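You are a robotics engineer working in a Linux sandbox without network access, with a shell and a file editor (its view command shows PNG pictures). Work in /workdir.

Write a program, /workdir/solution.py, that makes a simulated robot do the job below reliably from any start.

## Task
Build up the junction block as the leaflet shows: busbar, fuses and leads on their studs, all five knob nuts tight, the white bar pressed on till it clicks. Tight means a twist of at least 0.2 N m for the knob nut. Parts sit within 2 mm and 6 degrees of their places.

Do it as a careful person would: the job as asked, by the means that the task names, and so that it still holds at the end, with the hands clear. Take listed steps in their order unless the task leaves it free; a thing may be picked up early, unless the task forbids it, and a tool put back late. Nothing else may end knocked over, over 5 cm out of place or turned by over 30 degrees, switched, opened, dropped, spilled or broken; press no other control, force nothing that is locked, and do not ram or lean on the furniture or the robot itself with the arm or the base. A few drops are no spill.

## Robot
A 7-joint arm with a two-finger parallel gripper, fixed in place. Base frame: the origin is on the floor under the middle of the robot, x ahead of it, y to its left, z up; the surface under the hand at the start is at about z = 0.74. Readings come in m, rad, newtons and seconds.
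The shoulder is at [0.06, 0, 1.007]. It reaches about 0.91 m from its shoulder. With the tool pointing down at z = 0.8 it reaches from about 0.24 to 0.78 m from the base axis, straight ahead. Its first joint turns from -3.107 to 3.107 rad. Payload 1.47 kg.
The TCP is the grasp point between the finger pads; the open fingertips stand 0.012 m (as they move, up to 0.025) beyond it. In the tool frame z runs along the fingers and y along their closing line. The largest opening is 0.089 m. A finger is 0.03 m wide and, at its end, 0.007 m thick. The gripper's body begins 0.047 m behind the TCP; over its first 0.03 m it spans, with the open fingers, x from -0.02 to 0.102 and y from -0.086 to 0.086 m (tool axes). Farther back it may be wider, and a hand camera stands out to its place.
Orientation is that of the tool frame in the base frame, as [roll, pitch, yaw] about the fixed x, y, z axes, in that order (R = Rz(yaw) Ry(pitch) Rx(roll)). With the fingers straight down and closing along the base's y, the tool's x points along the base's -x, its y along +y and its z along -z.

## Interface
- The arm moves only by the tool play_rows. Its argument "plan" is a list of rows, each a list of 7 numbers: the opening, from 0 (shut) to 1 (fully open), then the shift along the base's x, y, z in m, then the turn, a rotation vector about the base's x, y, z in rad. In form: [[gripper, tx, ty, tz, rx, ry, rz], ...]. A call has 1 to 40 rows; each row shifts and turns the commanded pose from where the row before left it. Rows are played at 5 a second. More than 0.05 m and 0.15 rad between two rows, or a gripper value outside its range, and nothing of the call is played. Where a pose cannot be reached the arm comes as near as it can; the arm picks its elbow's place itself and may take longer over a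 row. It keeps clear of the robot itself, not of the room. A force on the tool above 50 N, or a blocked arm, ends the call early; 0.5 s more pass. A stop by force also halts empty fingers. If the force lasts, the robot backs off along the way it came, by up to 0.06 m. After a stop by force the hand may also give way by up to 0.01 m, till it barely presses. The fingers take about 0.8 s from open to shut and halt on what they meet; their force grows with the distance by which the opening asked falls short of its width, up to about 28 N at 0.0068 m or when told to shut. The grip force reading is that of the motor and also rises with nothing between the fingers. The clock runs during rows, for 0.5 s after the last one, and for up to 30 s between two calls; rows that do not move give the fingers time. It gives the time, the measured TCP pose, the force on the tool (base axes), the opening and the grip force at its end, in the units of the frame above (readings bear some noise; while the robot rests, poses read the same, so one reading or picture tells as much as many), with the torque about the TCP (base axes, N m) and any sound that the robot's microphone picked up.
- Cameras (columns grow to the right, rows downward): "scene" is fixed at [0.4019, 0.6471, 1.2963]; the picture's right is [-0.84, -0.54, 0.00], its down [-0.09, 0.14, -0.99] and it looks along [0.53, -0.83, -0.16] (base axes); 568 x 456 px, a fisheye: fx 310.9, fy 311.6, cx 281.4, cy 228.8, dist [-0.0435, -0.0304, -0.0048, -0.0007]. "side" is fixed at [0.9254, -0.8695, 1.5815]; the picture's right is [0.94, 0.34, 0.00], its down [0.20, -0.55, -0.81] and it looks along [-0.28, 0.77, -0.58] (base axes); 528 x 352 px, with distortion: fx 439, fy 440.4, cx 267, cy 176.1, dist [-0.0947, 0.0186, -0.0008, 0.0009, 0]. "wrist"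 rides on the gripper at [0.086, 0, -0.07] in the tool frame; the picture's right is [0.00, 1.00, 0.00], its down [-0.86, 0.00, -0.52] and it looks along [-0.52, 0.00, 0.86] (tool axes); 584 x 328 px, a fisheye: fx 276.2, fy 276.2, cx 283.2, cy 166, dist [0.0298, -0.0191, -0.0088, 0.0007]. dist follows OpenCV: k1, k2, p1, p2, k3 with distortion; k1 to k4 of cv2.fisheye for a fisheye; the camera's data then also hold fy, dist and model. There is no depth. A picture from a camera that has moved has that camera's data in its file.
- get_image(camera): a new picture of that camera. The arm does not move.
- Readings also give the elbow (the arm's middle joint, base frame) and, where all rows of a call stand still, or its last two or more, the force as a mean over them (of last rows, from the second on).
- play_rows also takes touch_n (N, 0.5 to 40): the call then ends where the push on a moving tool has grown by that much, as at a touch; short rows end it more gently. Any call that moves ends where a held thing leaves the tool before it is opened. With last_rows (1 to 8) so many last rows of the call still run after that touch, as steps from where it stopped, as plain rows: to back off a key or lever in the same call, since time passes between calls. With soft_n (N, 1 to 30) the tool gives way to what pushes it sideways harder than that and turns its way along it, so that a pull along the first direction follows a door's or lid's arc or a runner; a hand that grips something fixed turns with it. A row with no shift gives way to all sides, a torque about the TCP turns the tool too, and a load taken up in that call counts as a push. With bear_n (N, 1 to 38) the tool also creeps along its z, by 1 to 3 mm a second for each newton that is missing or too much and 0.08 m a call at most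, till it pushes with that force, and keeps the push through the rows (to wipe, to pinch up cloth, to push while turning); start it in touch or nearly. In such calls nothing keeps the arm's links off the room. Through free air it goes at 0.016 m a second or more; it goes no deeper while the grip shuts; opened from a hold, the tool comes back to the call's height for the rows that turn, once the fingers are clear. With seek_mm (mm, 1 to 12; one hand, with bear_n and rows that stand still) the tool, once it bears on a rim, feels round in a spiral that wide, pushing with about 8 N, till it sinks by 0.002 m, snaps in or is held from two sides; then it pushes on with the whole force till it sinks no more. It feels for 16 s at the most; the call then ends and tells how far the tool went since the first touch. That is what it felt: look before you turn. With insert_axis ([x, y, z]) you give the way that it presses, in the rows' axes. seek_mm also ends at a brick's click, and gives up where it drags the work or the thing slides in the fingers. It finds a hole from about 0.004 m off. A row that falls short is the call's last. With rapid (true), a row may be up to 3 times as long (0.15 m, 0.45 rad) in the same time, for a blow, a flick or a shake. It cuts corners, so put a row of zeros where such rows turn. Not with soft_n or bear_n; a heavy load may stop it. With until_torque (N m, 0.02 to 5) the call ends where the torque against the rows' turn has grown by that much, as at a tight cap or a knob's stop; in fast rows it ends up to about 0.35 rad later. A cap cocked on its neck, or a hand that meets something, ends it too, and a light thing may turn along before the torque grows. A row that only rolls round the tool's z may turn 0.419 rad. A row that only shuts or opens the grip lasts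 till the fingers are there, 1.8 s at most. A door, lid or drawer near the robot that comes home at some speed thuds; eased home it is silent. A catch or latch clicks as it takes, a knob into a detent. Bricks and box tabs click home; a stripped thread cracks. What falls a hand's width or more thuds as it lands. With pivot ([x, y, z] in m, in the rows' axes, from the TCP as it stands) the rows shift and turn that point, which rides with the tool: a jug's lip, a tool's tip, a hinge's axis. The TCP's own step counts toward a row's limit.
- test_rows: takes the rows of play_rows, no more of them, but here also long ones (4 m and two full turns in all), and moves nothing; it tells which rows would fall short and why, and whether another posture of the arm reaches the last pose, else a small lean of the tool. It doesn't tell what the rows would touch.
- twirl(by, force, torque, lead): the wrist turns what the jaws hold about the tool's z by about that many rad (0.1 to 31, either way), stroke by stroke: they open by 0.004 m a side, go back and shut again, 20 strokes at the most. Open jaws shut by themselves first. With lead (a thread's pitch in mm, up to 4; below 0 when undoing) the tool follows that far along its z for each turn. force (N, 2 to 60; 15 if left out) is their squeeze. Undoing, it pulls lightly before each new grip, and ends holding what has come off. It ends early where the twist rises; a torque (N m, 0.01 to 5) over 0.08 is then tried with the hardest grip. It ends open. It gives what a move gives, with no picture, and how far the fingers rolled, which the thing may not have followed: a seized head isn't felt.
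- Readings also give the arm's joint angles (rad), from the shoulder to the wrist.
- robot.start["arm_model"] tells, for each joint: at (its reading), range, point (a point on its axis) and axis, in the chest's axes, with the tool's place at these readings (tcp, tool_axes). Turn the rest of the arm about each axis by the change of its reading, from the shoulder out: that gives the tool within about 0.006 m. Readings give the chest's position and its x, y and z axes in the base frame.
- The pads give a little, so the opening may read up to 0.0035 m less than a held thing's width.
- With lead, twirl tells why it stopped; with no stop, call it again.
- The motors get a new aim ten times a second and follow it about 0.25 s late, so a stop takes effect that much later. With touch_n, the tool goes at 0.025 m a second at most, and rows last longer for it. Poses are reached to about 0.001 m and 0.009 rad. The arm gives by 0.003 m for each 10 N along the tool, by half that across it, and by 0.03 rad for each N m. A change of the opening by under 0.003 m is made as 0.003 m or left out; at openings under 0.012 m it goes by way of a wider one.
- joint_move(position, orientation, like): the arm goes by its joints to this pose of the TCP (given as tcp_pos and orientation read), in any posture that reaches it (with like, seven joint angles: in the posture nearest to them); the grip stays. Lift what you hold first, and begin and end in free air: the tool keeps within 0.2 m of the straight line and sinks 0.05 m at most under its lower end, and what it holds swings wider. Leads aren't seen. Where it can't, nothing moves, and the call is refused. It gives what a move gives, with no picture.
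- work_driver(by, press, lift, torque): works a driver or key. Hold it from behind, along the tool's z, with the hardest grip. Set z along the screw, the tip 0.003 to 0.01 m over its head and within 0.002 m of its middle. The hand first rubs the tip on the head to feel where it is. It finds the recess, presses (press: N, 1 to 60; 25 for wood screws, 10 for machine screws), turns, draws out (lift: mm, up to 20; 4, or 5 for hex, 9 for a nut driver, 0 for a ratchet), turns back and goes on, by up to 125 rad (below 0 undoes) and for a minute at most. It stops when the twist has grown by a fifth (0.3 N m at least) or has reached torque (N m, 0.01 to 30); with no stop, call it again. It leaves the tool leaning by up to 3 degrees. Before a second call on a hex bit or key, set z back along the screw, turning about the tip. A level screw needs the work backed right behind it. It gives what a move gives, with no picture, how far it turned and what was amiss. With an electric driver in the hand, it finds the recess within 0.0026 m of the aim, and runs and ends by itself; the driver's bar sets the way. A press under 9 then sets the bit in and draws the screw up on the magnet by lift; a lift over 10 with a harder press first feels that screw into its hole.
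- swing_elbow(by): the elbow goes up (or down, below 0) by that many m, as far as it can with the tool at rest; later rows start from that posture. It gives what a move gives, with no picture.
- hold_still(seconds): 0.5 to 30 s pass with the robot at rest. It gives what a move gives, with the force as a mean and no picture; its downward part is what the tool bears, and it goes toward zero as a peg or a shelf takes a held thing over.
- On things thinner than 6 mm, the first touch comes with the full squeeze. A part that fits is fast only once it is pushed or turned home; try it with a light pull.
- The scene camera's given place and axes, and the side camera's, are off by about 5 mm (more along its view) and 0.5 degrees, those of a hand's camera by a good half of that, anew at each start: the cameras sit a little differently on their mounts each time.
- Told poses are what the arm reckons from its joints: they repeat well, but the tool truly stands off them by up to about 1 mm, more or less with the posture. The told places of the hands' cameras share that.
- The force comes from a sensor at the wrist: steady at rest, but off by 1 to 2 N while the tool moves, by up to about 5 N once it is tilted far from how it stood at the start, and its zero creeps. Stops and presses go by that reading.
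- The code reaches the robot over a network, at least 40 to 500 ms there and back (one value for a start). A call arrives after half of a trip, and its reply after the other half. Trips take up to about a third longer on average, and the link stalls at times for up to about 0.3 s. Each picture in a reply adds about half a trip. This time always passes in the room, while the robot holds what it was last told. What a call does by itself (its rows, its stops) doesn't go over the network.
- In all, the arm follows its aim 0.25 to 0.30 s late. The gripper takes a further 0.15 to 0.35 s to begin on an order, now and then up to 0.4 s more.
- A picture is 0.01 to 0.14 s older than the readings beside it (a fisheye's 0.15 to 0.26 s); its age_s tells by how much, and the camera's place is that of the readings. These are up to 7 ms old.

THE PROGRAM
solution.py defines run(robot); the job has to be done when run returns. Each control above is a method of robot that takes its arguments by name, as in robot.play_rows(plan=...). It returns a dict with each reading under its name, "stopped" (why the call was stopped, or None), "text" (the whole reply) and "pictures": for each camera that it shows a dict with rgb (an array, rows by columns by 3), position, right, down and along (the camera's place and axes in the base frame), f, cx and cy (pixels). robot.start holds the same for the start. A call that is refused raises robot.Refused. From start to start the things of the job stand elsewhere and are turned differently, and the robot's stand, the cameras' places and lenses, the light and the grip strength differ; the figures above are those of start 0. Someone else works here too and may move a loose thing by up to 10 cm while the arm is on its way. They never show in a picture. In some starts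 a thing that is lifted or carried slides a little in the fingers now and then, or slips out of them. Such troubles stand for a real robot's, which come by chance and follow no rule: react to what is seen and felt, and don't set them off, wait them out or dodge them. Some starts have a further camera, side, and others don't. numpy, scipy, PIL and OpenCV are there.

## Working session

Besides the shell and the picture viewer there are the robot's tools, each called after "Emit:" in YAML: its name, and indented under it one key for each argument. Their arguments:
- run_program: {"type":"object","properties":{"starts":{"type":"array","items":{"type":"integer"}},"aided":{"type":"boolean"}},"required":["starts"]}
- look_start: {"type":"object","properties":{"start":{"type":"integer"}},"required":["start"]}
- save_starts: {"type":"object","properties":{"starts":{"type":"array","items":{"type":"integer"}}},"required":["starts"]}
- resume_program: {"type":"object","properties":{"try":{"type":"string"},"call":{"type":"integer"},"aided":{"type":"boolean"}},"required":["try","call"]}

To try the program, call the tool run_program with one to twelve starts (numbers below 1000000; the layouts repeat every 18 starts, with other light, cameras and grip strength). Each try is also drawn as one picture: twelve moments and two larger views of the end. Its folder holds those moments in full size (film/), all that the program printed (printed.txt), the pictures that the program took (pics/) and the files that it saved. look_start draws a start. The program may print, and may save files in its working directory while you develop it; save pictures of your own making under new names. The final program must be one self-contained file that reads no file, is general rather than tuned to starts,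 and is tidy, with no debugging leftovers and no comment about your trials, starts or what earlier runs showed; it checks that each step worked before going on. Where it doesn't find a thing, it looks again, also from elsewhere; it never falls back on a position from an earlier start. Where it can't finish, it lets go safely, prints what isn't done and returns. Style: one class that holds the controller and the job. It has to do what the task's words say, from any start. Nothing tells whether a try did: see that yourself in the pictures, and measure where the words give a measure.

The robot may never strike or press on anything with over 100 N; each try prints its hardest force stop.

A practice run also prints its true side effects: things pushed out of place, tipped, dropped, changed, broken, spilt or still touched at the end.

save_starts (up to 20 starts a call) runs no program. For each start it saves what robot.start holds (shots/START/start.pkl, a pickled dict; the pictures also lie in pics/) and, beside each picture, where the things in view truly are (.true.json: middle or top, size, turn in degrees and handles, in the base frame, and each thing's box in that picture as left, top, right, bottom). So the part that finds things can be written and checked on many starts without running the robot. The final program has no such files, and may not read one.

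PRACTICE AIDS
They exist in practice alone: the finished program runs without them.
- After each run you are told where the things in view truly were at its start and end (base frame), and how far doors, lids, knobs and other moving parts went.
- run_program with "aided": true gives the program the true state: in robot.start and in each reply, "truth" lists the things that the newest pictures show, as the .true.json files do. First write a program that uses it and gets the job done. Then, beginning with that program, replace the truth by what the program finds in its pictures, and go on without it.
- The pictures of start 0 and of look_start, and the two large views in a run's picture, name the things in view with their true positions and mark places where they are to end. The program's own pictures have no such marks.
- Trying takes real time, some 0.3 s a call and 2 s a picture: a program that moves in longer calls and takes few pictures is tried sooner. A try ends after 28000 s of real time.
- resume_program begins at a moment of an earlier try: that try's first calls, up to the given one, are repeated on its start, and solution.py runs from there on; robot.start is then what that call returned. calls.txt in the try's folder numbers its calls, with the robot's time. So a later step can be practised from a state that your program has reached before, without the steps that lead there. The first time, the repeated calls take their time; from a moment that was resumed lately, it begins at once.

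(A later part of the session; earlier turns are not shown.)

```bash
cd /workdir && cat src/c_job.py | sed -n 1,520p
```

```text
# ---------------------------------------------------------------------------------------- parts

THREAD = 1.25           # the studs' pitch
STROKE = 4.9            # one turn of the wrist on a nut
TIGHT = 0.3             # the twist for the nuts, in N m

# The leaflet's steps in their order: each part and its place in the block's frame.
STEPS = [('busbar', shift(0, 0, 40) @ turn(z=pi / 2)),
         ('blue fuse', shift(-25.5, -55, 40)), ('yellow fuse', shift(-25.5, 55, 40)),
         ('blue lead', shift(-51, -55, 44.7)), ('yellow lead', shift(-51, 55, 44.7)),
         ('red lead', shift(0, 0, 43.5)),
         ('nut', shift(0, 55, 44.3)), ('nut', shift(0, 0, 46)), ('nut', shift(0, -55, 44.3)),
         ('nut', shift(-51, 55, 47.2)), ('nut', shift(-51, -55, 47.2)),
         ('bar', shift(-136, 0, 59) @ turn(z=pi / 2))]

# The room that the parts take up in their places.
BUILT_UP = model([box((-70, 20), (-75, 75), (30, 82), 'any'),
                  box((-195, -70), (-70, 70), (0, 66), 'any')], 6.0)

# Holds on the parts: the width in the jaws, the point that is gripped and how far the fingertips
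# pass it. Those of two words are for parts that lie on their side or back.
HOLDS = {name: Record(width=width, point=point, depth=depth) for name, width, point, depth in [
    ('busbar', 20, (0, 0, 1.5), 4), ('busbar side', 3, (0, 0, 1.5), 2),
    ('fuse', 19, (0, 0, 6.8), 1.8), ('fuse side', 13.6, (0, 0, 6.8), 1.8),
    ('fuse tabs', 68, (0, 0, 3.5), 3),
    ('lead', 13, (-44, 0, 6.3), 4.8),
    ('nut', 26.6, (0, 0, 20.5), 4.5), ('nut neck', 16, (0, 0, 4), 3.5),
    ('nut ends', 29, (0, 0, 13.7), 4.5),
    ('bar', 16, (0, 0, 7), 4), ('bar side', 14, (0, 0, 7), 4)]}

# For each kind of part:
#   others: further places along the part to grip it by
#   floors: how far over its underside the fingertips stay, in a deep and in a shallow grip
#   turns: the number of its turns onto itself about the vertical
#   lists: the rolls about its length at which it can lie
#   hover: how far over its place it hangs clear of the studs
#   rest: how far over its place it may come to rest once it is on them
KINDS = {
    'busbar': Record(others=(-25, 25, -60, 60), floors=(-2.7, 0.5), turns=2,
                     lists=(0, 0.8, -0.8, pi / 2), hover=21, rest=5.5),
    'fuse': Record(others=(-8, 8), floors=(1.3, 8.8), turns=2,
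                   lists=(0, pi / 2, -pi / 2, pi), hover=20, rest=5.5),
    'lead': Record(others=(12, -25, -55, -83, -134), floors=(1.3,), turns=1,
                   lists=np.arange(-2, 4) * pi / 3, hover=22, rest=4.5),
    'nut': Record(floors=(1.3, 10.3), turns=24, hover=16, rest=12),
    'bar': Record(others=(-65, -35, 35, 65), floors=(1.3, 8.8), turns=2,
                  lists=(0, pi / 2), hover=18, rest=8),
}
PITCHES = (0, 0.3, -0.3, 0.55, 0.8, 1.0)                # of the hand, for a grasp
PITCH_LIMITS = (-0.52, 1.08)
SKEWS = (0, -0.35, 0.35, -0.65, 0.65, -0.9, 0.9)        # of the jaws against the part
NUDGES = [(0, 0), (0, 0), (0.9, 0), (-0.9, 0), (0, 0.9), (0, -0.9)]     # of the aim over a stud

# How far a pose may be off, for fit_edges.
LYING = (3, 3, 1e-3, 1e-4, 1e-4, 0.05)
LOOSE = (3, 3, 3, 0.1, 0.1, 0.1)
MOUNT = (3, 3, 3, 0.005, 0.005, 0.005)
SETTLED = (0.5, 0.5, 1e-3, 1e-4, 1e-4, 0.002)
GRIPPED = (0.6, 0.2, 0.02, 0.003, 0.003, 0.003)
FIRM = (0.1, 0.2, 0.02, 0.003, 0.003, 0.003)


def telling_materials(name):
    return {'block': ['slate'], 'board': ['white'], 'busbar': ['copper'], 'bar': ['white'],
            'nut': ['black', 'brass']}.get(name, name.split()[:1])


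def underside(shape, pose):
    return carried(pose, shape.corners)[:, 2].min()


def lowest(thing):
    return underside(thing.shape, thing.pose)


def middle(thing):
    return carried(thing.pose, thing.shape.middle)


def moved(thing, pose):
    return Record(**{**vars(thing), 'pose': pose})


def is_on_stud(part, place):
    return (part.name == 'nut' and norm((part.pose - place)[:2, 3]) < 4 and tilt(part.pose) < 0.25
            and part.pose[2, 3] < place[2, 3] + 12)


def resting(shape, attitude, x, y, z):
    """The pose of the shape in that attitude, standing at height z with its middle over (x, y)."""
    centre = carried(attitude, shape.middle)
    return shift(x - centre[0], y - centre[1], z - underside(shape, attitude)) @ attitude


def spun(attitude, count):
    """The attitude, turned to so many headings."""
    return [turn(z=yaw) @ attitude for yaw in np.arange(count) * 2 * pi / count]


def half_turn(shape, axis):
    return about(shape.middle, turn(*pi * np.array(axis)))


def rolled(shape, roll):
    """The attitude of the shape, rolled so about its length, with both ends on the ground."""
    x, _, z = carried(turn(x=roll), shape.corners).T
    rise = z[x < shape.middle[0]].min() - z[x > shape.middle[0]].min()
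    return turn(y=-rise / np.ptp(x)) @ turn(x=roll)


def ways_to_grip(part):
    """Lists of ways to take the part as it lies. Those of the first list bring it on, to its place
    or toward upright. The others, ever more awkward, move it to where one of those can be had."""
    name, pose, floors = part.name.split()[-1], part.pose, part.kind.floors

    def ways(hold, headings, pitches=PITCHES, asides=(0,), alongs=(0,), skews=(0,),
             floors=floors[:1]):
        return [Record(hold=HOLDS[hold], heading=heading, pitch=pitch, aside=aside, along=along,
                       skew=skew, floor=floor, rank=(abs(pitch) > 0.6) + 2 * (floor > floors[0])
                       + 2 * np.ceil(abs(skew) / 0.7))
                for heading, pitch, aside, along, skew, floor
                in product(headings, pitches, asides, alongs, skews, floors)]

    if name != 'nut':
        roll, headings = list_angle(pose), bearing(pose[:, 0]) + np.array([0, pi])
        hold = name + ' side' if 1 < abs(roll) < 2 and name + ' side' in HOLDS else name
        alongs = [x for x in part.kind.others if HOLDS[hold].point[0] + x > part.shape.low[0]]
        rest = ways(hold, headings, alongs=(0, *alongs), skews=SKEWS, floors=floors)
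        if abs(roll) < 1 or name in ('bar', 'busbar'):
            best = ways(hold, headings[:part.kind.turns], (0,))
        elif name == 'lead':
            best = []
        else:
            crosswise = headings[:1 + (abs(roll) > 2)] - np.sign(roll) * pi / 2
            best = ways('fuse tabs', crosswise, (-0.25,), (-6,))
    else:
        all_round = bearing(pose[:, 2]) + np.arange(24) * pi / 12
        headings = all_round if np.sin(tilt(pose)) < 0.15 else all_round[::12]
        if tilt(pose) < 0.7:
            best, rest = ways('nut', headings, (0,)), ways('nut', all_round, asides=(0, -7, 7))
        elif tilt(pose) > 2.3:
            best = ways('nut neck', headings, PITCH_LIMITS[:1], (-4, -9))
            rest = ways('nut neck', all_round, asides=(-4, -9))
        else:
            pitch = max(PITCH_LIMITS[1] - 0.05 - tilt(pose), PITCH_LIMITS[0])
            best = ways('nut', headings[:1], [pitch])
            rest = [way for hold, across in (('nut', 0), ('nut ends', pi / 2)) for way in ways(
                hold, headings + across, asides=(0, -10, 10), skews=SKEWS[:5], floors=floors)]
    return [best] + [[way for way in rest if way.rank == rank] for rank in range(8)]


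def resting_pitch(part):
    """The pitch of the hand at which the held part would stay as it is set down."""
    if part.name == 'nut' and abs(part.grip[1, 2]) > 0.7:
        return 0.0
    if part.name == 'nut' or abs(part.grip[1, 0]) > 0.7:
        upright = np.arctan2(part.grip[0, 2], -part.grip[2, 2])
        pitches = wrapped(upright + np.array([0, -pi / 2, pi / 2, pi]))
    else:
        pitches = wrapped(np.arctan2(part.grip[2, 0], part.grip[0, 0]) + np.array([0, pi]))
    beyond = abs(pitches.clip(*PITCH_LIMITS) - pitches)
    return pitches.clip(*PITCH_LIMITS)[np.argmin(np.maximum(beyond, 0.3))]


# ------------------------------------------------------------------------------------------ arm

SHOULDER = np.array([60.0, 0.0, 1007.0])
ARM_REACH = 645.0       # from the shoulder to the wrist, with the elbow not quite straight
WRIST = (247.0, 76.0)   # how far the wrist lies behind the TCP, and off the tool's axis
ROLL_LIMIT = 2.7        # of the camera, either way from pointing away from the shoulder


def arm_state(tool):
    """The tool's azimuth, radius and height round the shoulder, its roll and its lean."""
    offset = tool[:3, 3] - SHOULDER
    local = turn(z=-bearing(offset)) @ tool
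    axis = np.cross([0, 0, -1], local[:3, 2])
    lean = axis / (norm(axis) + 1e-12) * (pi - tilt(tool))
    roll = bearing((turn(*-lean) @ local)[:3, 0])
    return np.array([bearing(offset), norm(offset[:2]), tool[2, 3], roll, *lean[:2]])


def arm_pose(azimuth, radius, z, roll, lean_x, lean_y):
    return (shift(*SHOULDER[:2]) @ turn(z=azimuth) @ shift(radius, 0, z) @ turn(lean_x, lean_y)
            @ hand(roll))


def arm_roll(tool):
    return arm_state(tool)[3]


def wrist(tool):
    side = carried(inv(tool), SHOULDER)[:2]
    return carried(tool, [*side / norm(side) * WRIST[1], -WRIST[0]])


def in_reach(tool):
    return 230 < norm(wrist(tool) - SHOULDER) < ARM_REACH - 2 and abs(arm_roll(tool)) < ROLL_LIMIT


def overreach(tool):
    """The level shift by which the wrist lies beyond the arm's reach."""
    x, y, z = wrist(tool) - SHOULDER
    level_reach = np.sqrt(max(ARM_REACH ** 2 - z ** 2, 0))
    return max(1 - level_reach / np.hypot(x, y), 0) * np.array([x, y, 0])


def drawn_in(tool):
    return shift(*-overreach(tool)) @ tool


def leaned_in(tool, pivot, headway):
    """The pose, leaned about the pivot till it can be reached with room to rise."""
    lean = np.cross(overreach(shift(z=headway) @ tool), [0, 0, 1]) / (wrist(tool) - pivot)[2]
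    return about(pivot, turn(*lean)) @ tool


def straight(start, end, step):
    """Poses on the straight way from start to end, at most step apart."""
    move, rotation = end[:3, 3] - start[:3, 3], rotation_vector(end @ inv(start))
    count = max(1, int(np.ceil(max(norm(move) / step, norm(rotation) / 0.14))))
    return [shift(*share * move) @ about(start[:3, 3], turn(*share * rotation)) @ start
            for share in np.arange(1, count + 1) / count]


def swing(start, end, fineness=1):
    """Poses on the way round the shoulder from one arm state to another."""
    azimuth, radius, z, roll, *lean = change = end - start
    length = norm([azimuth * max(start[1], end[1]), radius, z])
    angle = abs(azimuth + roll) + norm(lean) * (1 + abs(azimuth))
    count = int(np.ceil(fineness * max(length / 40, angle / 0.14)))
    return [drawn_in(arm_pose(*start + change * (i + 1) / count)) for i in range(count)]


def stroke(start, angle):
    """The poses that turn a nut down its thread by the angle."""
    return [start @ turn(z=share * angle) @ shift(z=share * angle / (2 * pi) * THREAD)
            for share in np.arange(1, 13) / 12]


def box_distance(points, low, high):
    outside = np.maximum(np.maximum(low - points, points - high), 0)
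    return np.sqrt(np.einsum('ij,ij->i', outside, outside).min(initial=1e4))


def clearance(tool, opening, cloud, load=None):
    """How near the hand in that pose, with the load in it, comes to the points of the cloud."""
    points = carried(inv(tool), cloud)
    gaps = [norm(cloud - wrist(tool), axis=1).min(initial=200) - 55]
    if load:
        gaps.append(box_distance(carried(inv(load.grip), points), load.shape.low, load.shape.high))
    points[:, 1] = abs(points[:, 1])
    points = points[(points[:, 1] < 130) & (abs(points[:, 0] - 40) < 120)]
    boxes = [*finger_boxes(opening), *body_boxes(opening)]
    return min(gaps + [box_distance(points, low, high) for low, high in boxes])


# ------------------------------------------------------------------------------------------ job


class JunctionBlockJob:
    """Moves the arm, keeps track of the things on the table and does the leaflet's steps.

    A step that meets a setback raises RuntimeError; the part is then looked for and taken anew.
    """

    def __init__(self, robot):
        self.robot = robot
        self.heard = ''                 # the sounds since the last part was picked up
        self.note(robot.start)
        self.aim = self.tool            # the commanded pose
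        self.opening = FULL_OPENING     # the commanded opening
        self.balance = np.ones(3, np.float32)
        self.mount = np.eye(4)          # from the camera's told place to its true one
        self.camera_on_tool = inv(self.tool) @ self.view_of(robot.start).camera
        self.rounds = 0                 # how often the whole table has been looked over
        self.table_z = 740.0
        self.table = self.block = None
        self.things = []                # all that stands on the table
        self.held = None                # the part in the jaws; its grip is its pose in the tool
        self.to_do = list(STEPS)

    # ------------------------------------------------------------------------------------ moving

    def note(self, reply):
        roll, pitch, yaw = reply['orientation']
        self.tool = (shift(*1000 * np.array(reply['tcp_pos'])) @ turn(z=yaw) @ turn(y=pitch)
                     @ turn(x=roll))
        self.width = 1000 * reply['grip_width']
        self.heard += reply.get('text', '').partition('heard:')[2].partition('\n')[0]
        self.reply = reply

    def rows(self, poses):
        return [[float(value) for value in (self.opening / FULL_OPENING, *(b - a)[:3, 3] / 1000,
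                                            *rotation_vector(b @ inv(a)))]
                for a, b in zip(poses, poses[1:])]

    def play(self, poses, still=0, **options):
        """Moves the tool through the poses and tells whether it got to the last."""
        poses = [self.aim, *poses]
        poses += poses[-1:] * still
        for first in range(0, len(poses) - 1, 40):
            batch = poses[first:first + 41]
            self.note(self.robot.play_rows(plan=self.rows(batch), **options))
            if self.reply['stopped'] or 'out of reach' in self.reply['text']:
                self.aim = self.tool
                return False
            self.aim = batch[-1]
        return True

    def glide(self, goal, way=None):
        """Moves through free air, straight or along the way, and makes sure that it arrives."""
        for tolerance in (2, 2, 3, 4):
            if not self.play(way or straight(self.aim, goal, 15), still=2):
                reason = self.reply['stopped'] or 'out of reach'
                raise RuntimeError(f'a move ended early ({reason})')
            # An error comes partly from friction in the joints, which the next move clears, and
            # partly from contacts, which leave the commanded pose uncertain.
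            error = inv(self.aim) @ self.tool
            move, rotation = error[:3, 3], rotation_vector(error)
            arrived = max(norm(move), 100 * norm(rotation)) < tolerance
            share = 0.3 if arrived else 0.55
            self.aim, way = self.aim @ shift(*share * move) @ turn(*share * rotation), None
            if arrived:
                return
        raise RuntimeError('the arm does not follow')

    def rise(self, height):
        self.glide(drawn_in(shift(z=height) @ self.aim))

    def bear(self, force, rows):
        """Pushes down with that force for a while and eases off."""
        for push in (force, 1):
            self.play([], still=rows, bear_n=push)
        self.aim = shift(z=self.tool[2, 3] - self.aim[2, 3]) @ self.aim

    def lower(self, goal, beyond, touch):
        """Goes down to the goal and so far beyond, or till it touches; tells how far over the goal
        it stopped."""
        height = self.aim[2, 3] - goal[2, 3]
        near, end = (shift(z=min(z, height)) @ goal for z in (10 - beyond, -beyond))
        if not self.play(straight(self.aim, near, 5) + straight(near, end, 2), touch_n=touch):
            self.aim = shift(z=self.tool[2, 3] - goal[2, 3]) @ goal
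        return self.aim[2, 3] - goal[2, 3]

    def set_opening(self, opening):
        self.opening = min(opening, FULL_OPENING)
        self.play([], still=2)

    def cloud(self, without=None):
        """Points on the skin of all that the hand has to keep clear of."""
        points = np.vstack([np.zeros((0, 3))] + [carried(thing.pose, thing.shape.skin)
                                                 for thing in self.known(without, self.held)])
        return points[points[:, 2] > self.table_z + 1]

    def headroom(self, tool, opening):
        """How far the hand's body and the wrist stay over the table."""
        corners = [corner for low, high in body_boxes(opening) for corner in product(
            (low[0], high[0]), (-high[1], high[1]), (low[2], high[2]))]
        return min(carried(tool, corners)[:, 2].min(), wrist(tool)[2] - 55) - self.table_z

    def routes(self, goal):
        """Ways to the goal, up, round the shoulder and down, that keep clear of everything."""
        start, end, cloud, load = arm_state(self.aim), arm_state(goal), self.cloud(), self.held
        if start[3] * self.reply['joint angles'][6] > 1:    # rolled by more than half a turn
            start[3] -= np.sign(start[3]) * 2 * pi
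        # Empty fingers come to their new opening on the way.
        openings = [self.width] if load else np.linspace(self.opening, self.width, 3)

        def is_free(tool):
            return (self.headroom(tool, max(openings)) > 30
                    and carried(tool, (0, 0, TIP))[2] > self.table_z + 42
                    and (not load or underside(load.shape, tool @ load.grip) > self.table_z + 38)
                    and all(clearance(tool, opening, cloud, load) > 7
                            for opening in {round(opening) for opening in openings}))

        for radius, rise in product((900, 520, 420), (0, 15, 30, 50, 80, 120, 170, 230)):
            floor = min(start[2], end[2]) + rise
            aloft = np.array([[state[0], min(state[1], limit), max(state[2], floor), *state[3:]]
                              for state, limit in ((start, np.inf), (start, radius),
                                                   (end, radius), (end, np.inf))])
            across = (tool for a, b in zip(aloft, aloft[1:]) for tool in swing(a, b, 2))
            if (is_free(drawn_in(arm_pose(*aloft[0]))) and all(map(is_free, across)) and all(
                    clearance(tool, openings[0], cloud) > 1 for tool in swing(aloft[-1], end, 4))):
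                stops = [start, *aloft, end]
                yield [tool for a, b in zip(stops, stops[1:]) for tool in swing(a, b)] or [goal]

    def travel(self, goal, then=None):
        """Goes to the goal if there is a way to it, and on from it to then; tells if there was."""
        for way in islice(self.routes(goal), 3):
            thinned = way[::-1][::len(way) // 36 + 1][::-1]
            trial = [self.aim, *thinned, goal if then is None else then]
            if 'would fall short' not in self.robot.test_rows(plan=self.rows(trial)):
                self.glide(goal, way)
                return True
        return False

    def unwind(self):
        """Brings the empty arm back to its usual posture if its joints have wound up."""
        joints, azimuth = self.reply['joint angles'], float(arm_state(self.aim)[0])
        if abs(joints[2]) > 1.4 or abs(joints[4]) > 1.6:
            goal = arm_pose(azimuth, 440, self.table_z + 330, 0, 0, 0)
            if not self.travel(goal):
                self.play(straight(self.aim, shift(z=150) @ self.aim, 30))
            self.note(self.robot.joint_move(position=(goal[:3, 3] / 1000).tolist(),
                                            orientation=[pi, 0.0, azimuth],
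                                            like=[azimuth, 0.0, 0.0, 1.9, 0.0, 1.4, 0.0]))
            trace('unwind', joints, self.reply['joint angles'], self)
            self.aim = self.tool

    # ----------------------------------------------------------------------------------- looking

    def view_of(self, reply):
        picture = reply['pictures']['wrist']
        return make_view(picture, self.tool, self.width, self.balance, self.mount)

    def look(self):
        return self.view_of(self.robot.get_image(camera='wrist'))

    def known(self, *without):
        return [thing for thing in self.things if all(thing is not other for other in without)]

    def scenery(self, *without):
        return [self.table, *self.known(*without)]

    def table_area(self, height, step):
        return grid((300, 0, self.table_z + height), 950, step)

    def look_around(self):
        """Pictures of the whole table from high up, from other places than the last time."""
        self.opening, self.rounds, views = FULL_OPENING, self.rounds + 1, []
        widest = 72 if self.rounds % 2 else 60
        stops = list(zip(np.radians(np.arange(-widest, widest + 1, 24)), [0.9, 0.6] * 4))
        for azimuth, lean in stops if arm_state(self.aim)[0] < 0 else stops[::-1]:
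            self.unwind()
            if self.travel(arm_pose(azimuth, 440, self.table_z + 330, 0, 0, -lean)):
                views.append(self.look())
        return views

    def look_at(self, target, count, distance, without=None):
        """Pictures of a point from so many sides."""
        self.opening, cloud, choices = FULL_OPENING, self.cloud(), []
        patch = target + np.c_[ring(10, 6), np.zeros(6)]
        for roll, pitch, farther in product(np.arange(-2.4, 2.5, 0.4), (0, 0.3, 0.6, 0.9),
                                            (1, 1.25, 1.6)):
            tool = hand(bearing(target - SHOULDER) + roll, pitch)
            camera = tool @ self.camera_on_tool
            tool = shift(*target - carried(camera, (0, 0, distance * farther))) @ tool
            eye = carried(tool, self.camera_on_tool[:3, 3])
            if in_reach(tool) and clearance(tool, FULL_OPENING, cloud) > 20:
                covered = hidden(patch, eye, self.known(without)).mean()
                choices.append(Record(tool=tool, ray=camera[:3, 2], roll=roll,
                                      cost=pitch + 2 * (farther - 1) + 4 * covered))
        views, rays = [], []
        while choices and len(views) < count:
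            roll = arm_roll(self.aim)
            choices.sort(key=lambda choice: choice.cost + 0.15 * abs(choice.roll - roll) + sum(
                5 * max(0.75 - norm(choice.ray - ray), 0) for ray in rays))
            choice = choices.pop(0)
            if self.travel(choice.tool):
                views.append(self.look())
                rays.append(choice.ray)
        return views

    def look_over_block(self):
        return self.look_at(carried(self.block.pose, (-50, 0, 40)), 4, 210, self.block)

    def add(self, name, shape, pose):
        self.things.append(Record(name=name, shape=shape, pose=pose, grip=None, done=False,
                                  kind=KINDS.get(name.split()[-1]), misses=[], setbacks=0))
        return self.things[-1]

    def supports(self, name, spots, without):
        """The heights at which a part may lie over the spots: on the table or on other things."""
        heights = {0, 18} if name == 'busbar' else {0}
        for thing in self.known(without):
            for solid in (solid for solid in thing.shape.solids if solid.material):
                corners = np.float32(carried(thing.pose, solid.corners))
                outline = cv2.convexHull(corners[:, :2].copy())
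                if any(cv2.pointPolygonTest(outline, (float(x), float(y)), True) > -18
                       for x, y, *_ in spots):
                    heights.add(round(corners[:, 2].max() - self.table_z))
        return [self.table_z + height for height in heights if height < 62]

    def search(self, name, views, area, gain, width, without=None):
        """The best pose for a thing among the unexplained patches of its material, or None."""
        shape, known = SHAPES[name], self.scenery(without)
        attitudes = [np.eye(4), turn(x=pi)] if name == 'nut' else spun(np.eye(4), 72)
        span, step = 25 + 0.3 * shape.radius, max(1.5, shape.radius / 40)
        mask = sum(gain[material].clip(0) for material in telling_materials(name)) > 0.35
        finds = []
        for outline in blobs(area, mask, width)[:10]:
            centre, sides, _ = cv2.minAreaRect(outline)
            if max(sides) > 0.4 * shape.radius and norm(centre - SHOULDER[:2]) < 930:
                poses = [resting(shape, attitude, *centre, z) for attitude, z
                         in product(attitudes, self.supports(name, [centre], without))]
                finds += match(shape, poses, span, step, views, known)[:1]
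        best, best_merit = None, 0
        for found in finds:
            if found.news > 0.3 and found.right > 0.55:
                fit = fit_edges(shape, found.pose, views, known[1:], LYING, searches=(3, 2, 1.5))
                if found.news + found.right + fit.support > best_merit:
                    best, best_merit = fit.pose, found.news + found.right + fit.support
        return best

    def read_table(self, views):
        """Finds the table, the block and all that is in the way."""
        area = self.table_area(0, 4)
        mats = blobs(area, mosaic(views, area, [])[1]['mat'] > 0.5, 20)
        if not mats:
            raise RuntimeError('the table was not found')
        (x, y), sides, angle = cv2.minAreaRect(mats[0])
        top = box(*[(4 - side / 2, side / 2 - 4) for side in sides], (-1, 0), 'mat')
        self.table = Record(shape=model([top], 200),
                            pose=shift(x, y, self.table_z) @ turn(z=np.radians(angle)))
        self.things = []
        gain = mosaic(views, area, self.scenery())[0]
        pose = self.search('block', views, area, gain, 100)
        if pose is None:
            raise RuntimeError('the block was not found')
```

```bash
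cd /workdir && sed -n 520,900p src/c_job.py
```

```text
            raise RuntimeError('the block was not found')
        self.block = self.add('block', SHAPES['block'], pose)
        for outline in blobs(area, gain['white'] > 0.4, 20)[:1]:
            leaflet, centre = leaflet_model('white'), outline.mean(0)
            poses = [resting(leaflet, turn(z=bearing(centre) + yaw), *centre, self.table_z)
                     for yaw in np.arange(-1.4, 1.4, 0.07)]
            pose = match(leaflet, poses, 200, 8, views, self.scenery())[0].pose
            pose = fit_edges(leaflet, pose, views, self.things, (10, 10, *LYING[2:]),
                             searches=(8, 5, 3, 2)).pose
            self.add('leaflet', leaflet_model('any'), pose)
        pose = self.search('board', views, area, mosaic(views, area, self.scenery())[0], 30)
        if pose is not None:
            self.add('board', SHAPES['board'], pose)
        gain = mosaic(views, area, self.scenery())[0]
        for outline in blobs(area, gain['any'] * (gain['mat'] == 0) > 0.6, 44):
            corners = cv2.boxPoints(cv2.minAreaRect(outline))
            outward = corners - corners.mean(0)
            corners += 12 * outward / norm(outward, axis=1, keepdims=True)
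            solid = prism(*[np.c_[corners, np.full(4, z)] for z in (0, 110)], 'any')
            self.add('clutter', model([solid], 10), shift(z=self.table_z))

    def find_parts(self, views):
        """Adds the parts that are not yet known: first plain ones, then fainter and higher ones."""
        names = [name for name, _ in STEPS] + ['green fuse']
        for height, width in ((10, 12), (10, 7), (30, 7)):
            missing = Counter(names) - Counter(thing.name for thing in self.things)
            if not missing:
                return
            area = self.table_area(height, 3)
            gain = mosaic(views, area, self.scenery())[0]
            for name in sorted(missing.elements(), key=lambda name: (-SHAPES[name].radius, name)):
                pose = self.search(name, views, area, gain, width if name == 'nut' else 7)
                if pose is not None:
                    self.add(name, SHAPES[name], pose)

    def calibrate(self, overview):
        """Measures the block, by sight and by touch, and with it how the camera sits."""
        block = self.block
        views = overview + self.look_over_block()

        def adjust(freedom, searches):
            fit = fit_edges(block.shape, block.pose, views, self.known(block), freedom,
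                            mount_freedom=MOUNT, searches=searches)
            if fit.support < 0.3:
                raise RuntimeError('the block could not be measured')
            block.pose, self.mount = fit.pose, self.mount @ fit.mount
            for view in views:
                view.camera = view.camera @ fit.mount

        adjust((5, 5, 3, *LYING[3:]), np.repeat((14, 10, 7, 5, 3, 2), 3))
        self.opening = 0
        deck = block.pose @ shift(-45, 0, DECK + TIP) @ hand(0)
        if not self.travel(shift(z=35) @ deck) or self.lower(deck, 8, 3) < -7:
            raise RuntimeError('the height of the block could not be felt')
        self.bear(3, 4)
        self.table_z = self.tool[2, 3] - TIP - DECK
        self.rise(45)
        for thing in self.scenery():
            thing.pose[2, 3] = self.table_z
        adjust(LYING, np.repeat((6, 4, 3, 2, 1.5), 2))

    def survey(self):
        """Finds everything on the table."""
        views = self.look_around()
        gains = colour_balance(views)
        self.balance = self.balance * gains
        for view in views:
            view.image *= gains
        self.read_table(views)
        self.calibrate(views)
        for thing in self.things:
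            others = self.known(thing)
            fits = [fit_edges(thing.shape, thing.pose @ turn(z=yaw), views, others, LYING)
                    for yaw in {'board': (0, pi), 'leaflet': (0,)}.get(thing.name, ())]
            thing.pose = max(fits, key=lambda fit: fit.support).pose if fits else thing.pose
        self.find_parts(views)

    def take_stock(self):
        """Surveys the table, and again from other places if that fails."""
        for _ in range(2):
            try:
                return self.survey()
            except (RuntimeError, self.robot.Refused) as error:
                print(f'survey: {error}')
                self.rise(30)
        self.survey()

    def guesses(self, part, views):
        """Poses near its known place in which the part may lie, each with how far it may be off."""
        shape, known, centre = part.shape, self.scenery(part), middle(part)
        step, least_news = max(0.8, shape.radius / 70), -0.1 if part.name == 'nut' else 0
        may_lean = norm((self.cloud(part) - centre)[:, :2], axis=1).min() < shape.radius
        heights = self.supports(part.name, [centre], part)

        def best(attitudes, centre, heights, span, step=step):
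            poses = [resting(shape, attitude, *centre[:2], z)
                     for attitude, z in product(attitudes, heights)]
            by_height = {}
            for found in match(shape, poses, span, step, views, known):
                by_height.setdefault(round(underside(shape, found.pose)), found)
            return [found for found in by_height.values() if found.news > least_news][:5]

        if part.name == 'nut':
            stances = [(0, 0, LYING)] + [(lean, 16, LYING) for lean in (0, pi, 1.23, pi / 2)]
            stances += [(lean, 16, LOOSE) for lean in (0.35, 0.9, 1.4, 1.9, pi - 0.35) if may_lean]
            return [(found, freedom) for lean, span, freedom in stances for found
                    in best(spun(turn(y=lean), 28 if lean % pi else 1), centre, heights, span)]

        attitudes = spun(turn(z=bearing(part.pose[:, 0])), 64)[:64 // part.kind.turns]
        if may_lean and part.setbacks:
            leans = [turn(y=slope) for slope in (0, -0.3, 0.3, -0.6, 0.6)]
            leans += [turn(x=pi / 2)] if part.name == 'busbar' else []
            attitudes = [heading @ lean for heading, lean in product(attitudes, leans)]
            heights = self.table_z + np.arange(0, 61, 15)
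        finds = best(attitudes, centre, heights, 20 + 0.8 * shape.radius, 2 * step)
        if not finds:
            return []
        rough = moved(part, finds[0].pose)
        centre, axis = middle(rough), rough.pose[:3, 0]
        spots = centre + np.outer(np.linspace(-0.7, 0.7, 5) * shape.radius, axis)
        stances = [(0.03 * np.arange(-2, 3), [0], self.supports(part.name, spots, part), LYING)]
        if may_lean:
            stances.append(((-0.05, 0, 0.05), 0.15 * np.arange(-2, 3) - np.arcsin(axis[2]),
                            {max(lowest(rough) + z, self.table_z) for z in (-8, 0, 8)}, LOOSE))
        guesses = []
        for roll, (yaws, slopes, heights, freedom) in product(part.kind.lists, stances):
            attitudes = [turn(z=bearing(axis) + yaw) @ turn(y=slope) @ rolled(shape, roll)
                         for yaw, slope in product(yaws, slopes)]
            guesses += [(found, freedom) for found in best(attitudes, centre, heights, 24)]
        return guesses

    def best_fit(self, part, views):
        """The fit of the part that goes best with both the edges and the colours, or None."""
        shape, known, guesses = part.shape, self.scenery(part), self.guesses(part, views)
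        step, is_nut = max(0.8, shape.radius / 70), part.name == 'nut'
        untouched = not is_nut and not part.setbacks    # then it most likely lies flat
        doubt = 0.25 if untouched else 0.08
        full_score = max((max(found.score, found.size / 4) for found, _ in guesses), default=0)
        searches = [(4, 3, 2, 1.5)] + ([] if is_nut else [(8, 6, 4, 3, 2, 1.5)])

        def is_propped(pose):
            return underside(shape, pose) > self.table_z - 2.5 and (is_nut or all(
                abs(carried(pose - found.pose, shape.corners)[:, 2]).max() > 4.5
                for found, freedom in guesses if freedom is LYING))

        fits = []
        for found, freedom in guesses:
            fit = max((fit_edges(shape, found.pose, views, known[1:], freedom, searches=search)
                       for search in searches), key=lambda fit: fit.support)
            if freedom is LYING or is_propped(fit.pose):
                for fill in match(shape, [fit.pose], step, step, views, known):
                    fit.fill = fill
                    fit.merit = (fit.support + fill.right + fill.score / full_score
                                 - doubt * (freedom is LOOSE)
                                 - 0.15 * (untouched and tilt(fit.pose) > 1))
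                    fits.append(fit)
        best = max(fits, key=lambda fit: fit.merit, default=None)
        if best and 'lead' in part.name:
            roll = list_angle(with_true_roll(best.pose, views, known[1:], doubt))
            best = max(fits, key=lambda fit: fit.merit - (
                abs(wrapped(list_angle(fit.pose) - roll)) > 0.6))
        trace('identify', part.name, best, fits, part, self)
        return best

    def identify(self, part, views):
        """Works out how the part lies near its known place; tells whether it is there."""
        fit = self.best_fit(part, views)
        if fit is None or fit.fill.right < (0.6 if fit.support > 0.45 else 0.7):
            return False
        # A nut on the dark block shows by its edges alone, but so would one that is known already.
        by_edges = part.name == 'nut' and fit.support > 0.2 and fit.found > 55 and all(
            norm(middle(other) - carried(fit.pose, part.shape.middle)) > 22
            for other in self.known(part) if other.kind)
        if not by_edges and (fit.support < 0.25 or fit.fill.news < 0.15):
            return False
        # The bar's top and bottom look alike, so it is taken to lie nearest to its known attitude.
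        twins = [fit.pose @ half_turn(part.shape, axis) for axis in np.eye(3) if part.name == 'bar']
        part.pose = min([fit.pose, *twins], key=lambda pose: norm((pose - part.pose)[:3, :3]))
        return True

    def whereabouts(self, part, views, scope):
        """The likeliest pose of a lost part. One that lies aslope is told only by its colour."""
        area = grid((*middle(part)[:2], self.table_z + 10), 220, 2)
        if scope == 'wide':
            views = self.look_at(middle(part), 3, 320, part)
        elif scope == 'block':
            return self.find_on_block(part, self.look_over_block())
        elif scope == 'all':
            views, area = self.look_around(), self.table_area(10, 3)
        gain = mosaic(views, area, self.scenery(part))[0]
        pose = self.search(part.name, views, area, gain, 7, part)
        colour = gain[telling_materials(part.name)[0]].clip(0)
        (spot, strength), = peaks(area, cv2.GaussianBlur(colour, (0, 0), 10 / area.step), 1)
        if pose is None and strength > 0.24 and part.name != 'nut':
            return resting(part.shape, part.pose, *spot[:2], self.table_z)
        return part.pose if pose is None else pose

    def find_on_block(self, nut, views):
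        """Looks for a lost nut on the dark block, where brass glints or a round top shows."""
        areas = [grid((*middle(self.block)[:2], self.table_z + z), 130, 1) for z in (45, 54)]
        brass = mosaic(views, areas[0], self.scenery(nut))[0]['brass'].clip(0)
        spots = peaks(areas[0], cv2.GaussianBlur(brass, (0, 0), 4), 4)
        for area in areas:
            spots += peaks(area, roundness(views, area, HOLDS['nut'].width / 2), 6)
        last_seen = nut.pose
        for spot, _ in spots:
            nut.pose = resting(nut.shape, np.eye(4), *spot[:2], self.table_z)
            if self.identify(nut, views):
                return nut.pose
        return last_seen

    def locate(self, part):
        """Measures the part from close by. If it is gone, looks for it farther and farther off."""
        scopes = ['near', 'wide', 'block', 'all'] if part.name == 'nut' else ['near', 'wide', 'all']
        for _ in range(7):
            target = middle(part)
            views = self.look_at(target, 3, 150 + 0.4 * part.shape.radius, part)
            if self.identify(part, views):
                if norm((middle(part) - target)[:2]) < 35:
                    return
            elif scopes:
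                part.pose = self.whereabouts(part, views, scopes.pop(0))
            else:
                break
        self.things = self.known(part)
        raise RuntimeError('it was not found')

    def fit_grip(self, view, freedom, move=np.eye(4)):
        """Fits the held part to the view, from its known grip, moved between the pads."""
        part, pads = self.held, self.tool @ shift(z=TIP - 5)
        return fit_edges(part.shape, pads @ move @ inv(pads) @ self.tool @ part.grip, [view], [],
                         freedom, pads)

    def check_grip(self, view):
        """Measures anew how the held part sits in the jaws, in case it has slid."""
        part = self.held
        firm = self.fit_grip(view, FIRM)
        pitches = (0,) if part.name == 'nut' else (-0.08, 0, 0.08)
        freedom = (*FIRM[:2], 3, FIRM[3], 0.06 if any(pitches) else FIRM[4], FIRM[5])
        loose = max((self.fit_grip(view, freedom, shift(z=z) @ turn(y=pitch))
                     for z, pitch in product((0, 3, 6), pitches)), key=lambda fit: fit.support)
        trace('inspect', part, firm, loose, 0, self)
        if loose.support > firm.support + 0.04:
            part.grip = inv(self.tool) @ loose.pose

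    # ---------------------------------------------------------------------------------- gripping

    def grasp(self, part, way, cloud):
        """The hand's pose and opening for taking the part in that way, or None if it can't be."""
        hold, tip = way.hold, tip_length(way.hold.width)
        point = carried(part.pose, np.add(hold.point, (way.along, 0, 0)))
        square = (shift(*point) @ hand(way.heading, way.pitch)
                  @ shift(12 * max(np.sin(way.pitch), 0) - way.aside, 0, hold.depth - tip))
        tips = carried(square, [(-15, 0, tip), (15, 0, tip)])[:, 2].min()
        floor = max(lowest(part) + way.floor, self.table_z + 0.5, tips)
        square = shift(z=floor - tips) @ square
        tool = about(point, turn(z=way.skew)) @ square
        if not in_reach(tool) or any(norm((tool - miss) * [30, 30, 30, 1]) < 15
                                     for miss in part.misses):
            return None
        pose, across = part.pose, square[:, 1] @ part.pose[:, 2]
        if part.name == 'nut' and abs(across) < 0.7:    # the jaws square a leaning nut up
            pose = about(point, turn(*np.cross(square[:3, 1], pose[:3, 2]) * across)) @ pose
        load = Record(shape=part.shape, grip=inv(square) @ pose)
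        skin, cloud = carried(part.pose, part.shape.skin), cloud[cloud[:, 2] > floor - 0.3]
        snug = next((opening for opening in np.arange(hold.width + 6, FULL_OPENING, 3)
                     if clearance(tool, opening, skin) > 2.5), None)
        for opening in (min(snug + 6, FULL_OPENING), snug) if snug else ():
            room = min(clearance(shift(z=z) @ tool, opening, cloud, load if way.skew else None)
                       for z in ((0, 11, 23, 35) if way.pitch else (0,)))
            if room > 1.2 and self.headroom(tool, opening) > 8:
                cost = (max(6 - room, 0) + 3 * (opening == snug) + 3 * abs(way.pitch)
                        + 10 * abs(way.skew) + abs(way.along) / 30
                        + 0.3 * abs(arm_roll(tool) - 0.7 * arm_roll(self.aim)))
                return Record(tool=tool, grip=load.grip, opening=opening, width=hold.width,
                              cost=cost)
        return None

    def grasps(self, part, lists=None, later=False):
        """The grasps on the part that are in reach and clear, the best first, from so many of the
        lists of ways; with later, those that will still be had while the block is built up."""
        cloud = self.cloud(part)
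        if later:
            cloud = np.vstack([cloud, carried(self.block.pose, BUILT_UP.skin)])
        cloud = cloud[norm(cloud[:, :2] - middle(part)[:2], axis=1) < 420]
        for ways in ways_to_grip(part)[:lists]:
            yield from sorted(filter(None, (self.grasp(part, way, cloud) for way in ways)),
                              key=lambda grasp: grasp.cost)

    def approach(self, part):
        """Brings the open hand over the part and looks whether it is still there; returns the
        grasp, corrected by that look."""
        for grasp in self.grasps(part):
            self.opening = grasp.opening
            if self.travel(shift(z=35) @ grasp.tool, grasp.tool):
                break
        else:
            self.drag_out(part)
            raise RuntimeError('it could not be gripped where it lay')
        view, known = self.look(), self.scenery(part)
        fit = fit_edges(part.shape, part.pose, [view], known[1:], (1, 1, *LYING[2:5], 0.02))
        trace('hover', part, fit, match(part.shape, [fit.pose], 1, 1, [view], known), grasp, self)
        if fit.support < 0.15 or rightness(part.shape, fit.pose, [view], known) < 0.55:
            raise RuntimeError('it is no longer where it was')
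        grasp.tool, part.pose = fit.pose @ inv(part.pose) @ grasp.tool, fit.pose
        self.play(straight(self.aim, drawn_in(shift(z=30) @ grasp.tool), 10))
        return grasp

    def take_hold(self, part):
        """Grips the part and measures how it sits in the jaws."""
        grasp = self.approach(part)
        short = self.lower(grasp.tool, 0, 4)
        part.misses.append(grasp.tool)
        if short > 2.5:
            raise RuntimeError('a finger met something on the way down')
        if short > 0:
            self.play([shift(z=0.3) @ self.aim])
        self.set_opening(0)
        trace('gripped', part, short, self)
        on_edge = part.name != 'nut' and abs(np.sin(2 * list_angle(part.pose))) > 0.4
        if self.width < 2 or abs(self.width - grasp.width) > 2.5 and not on_edge:
            raise RuntimeError('the jaws did not close on it')
        if part.name == 'bar' and abs(self.width - grasp.width) > 1:    # it lies on its other face
            roll = pi / 2 if self.width < grasp.width else -list_angle(part.pose)
            grasp.grip = grasp.grip @ about(part.shape.middle, turn(x=roll))
        x, _, z = carried(inv(grasp.tool), self.tool[:3, 3])
        part.grip, part.misses = shift(-x, 0, -z) @ grasp.grip, []
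        self.held, self.heard = part, ''
        view = self.look()
        if 'lead' in part.name:
            part.grip = inv(self.tool) @ with_true_roll(self.tool @ part.grip, [view], [], 0.1)
        fit = self.fit_grip(view, GRIPPED)
        trace('reference', part, fit, self)
        part.grip = inv(self.tool) @ fit.pose

    def lift(self, part):
        """Lifts the held part, after drawing it out from under anything that hangs over it."""
        cloud, skin = self.cloud(), carried(self.aim @ part.grip, part.shape.skin)
        cloud = cloud[cloud[:, 2] > skin[:, 2].min() + 2]
        tree = cKDTree(cloud)

        def is_clear(x, y):
            moves = [*between(np.array([0, 0, 3]), np.array([x, y, 3]), 4),
                     *((x, y, z) for z in range(8, 40, 5))]
            return all(tree.query(skin + move, distance_upper_bound=2)[0].min() > 2
                       and clearance(shift(*move) @ self.aim, self.width, cloud) > 1
                       for move in moves)

        asides = [(0, 0), *ring(14, 12), *ring(28, 12)]
        x, y = next((aside for aside in asides if is_clear(*aside)), (0, 0))
        if x or y:
            up = shift(z=3) @ self.aim
            self.play([up, *straight(up, shift(x, y) @ up, 5)])
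            trace('aside', x, y, self)
        self.rise(35)

    def release(self):
        """Opens the jaws and draws them off."""
        if self.held:
            self.held.pose, self.held = self.tool @ self.held.grip, None
        self.set_opening(self.width + 8)
        back = self.aim @ shift(z=-15)
        goal = drawn_in(shift(z=42 + self.aim[2, 3] - back[2, 3]) @ back)
        self.glide(goal, straight(self.aim, back, 5) + straight(back, goal, 15))

    def is_shut_in(self, part):
        """Whether the part can be had now, but hardly once the block is built up."""
        return (norm(middle(part) - middle(self.block)) < 200 + part.shape.radius
                and not any(self.grasps(part, 2, later=True)) and any(self.grasps(part)))

    def free_patches(self, part, pitch):
        """Places on the table with room for the held part and the fingers, each with a heading for
        the hand, the handiest first. Points in the plane are complex numbers here."""
        attitude, skin = hand(0, pitch), part.shape.skin
        tips = list(product((-15, 15), (-self.width / 2 - 12, self.width / 2 + 12), [TIP]))
        outline = carried(attitude, np.vstack([carried(part.grip, skin[::len(skin) // 30]), tips]))
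        outline = (outline - carried(attitude @ part.grip, part.shape.middle)) @ (1, 1j, 0)
        azimuth, radius, roll = (axis.ravel() for axis in np.meshgrid(
            np.arange(-1.6, 1.6, 0.04), np.arange(380, 730, 20), np.arange(-2.5, 2.6, 0.25)))
        spots = SHOULDER[0] + radius * np.exp(1j * azimuth)
        points = spots[:, None] + np.exp(1j * (azimuth + roll))[:, None] * outline
```

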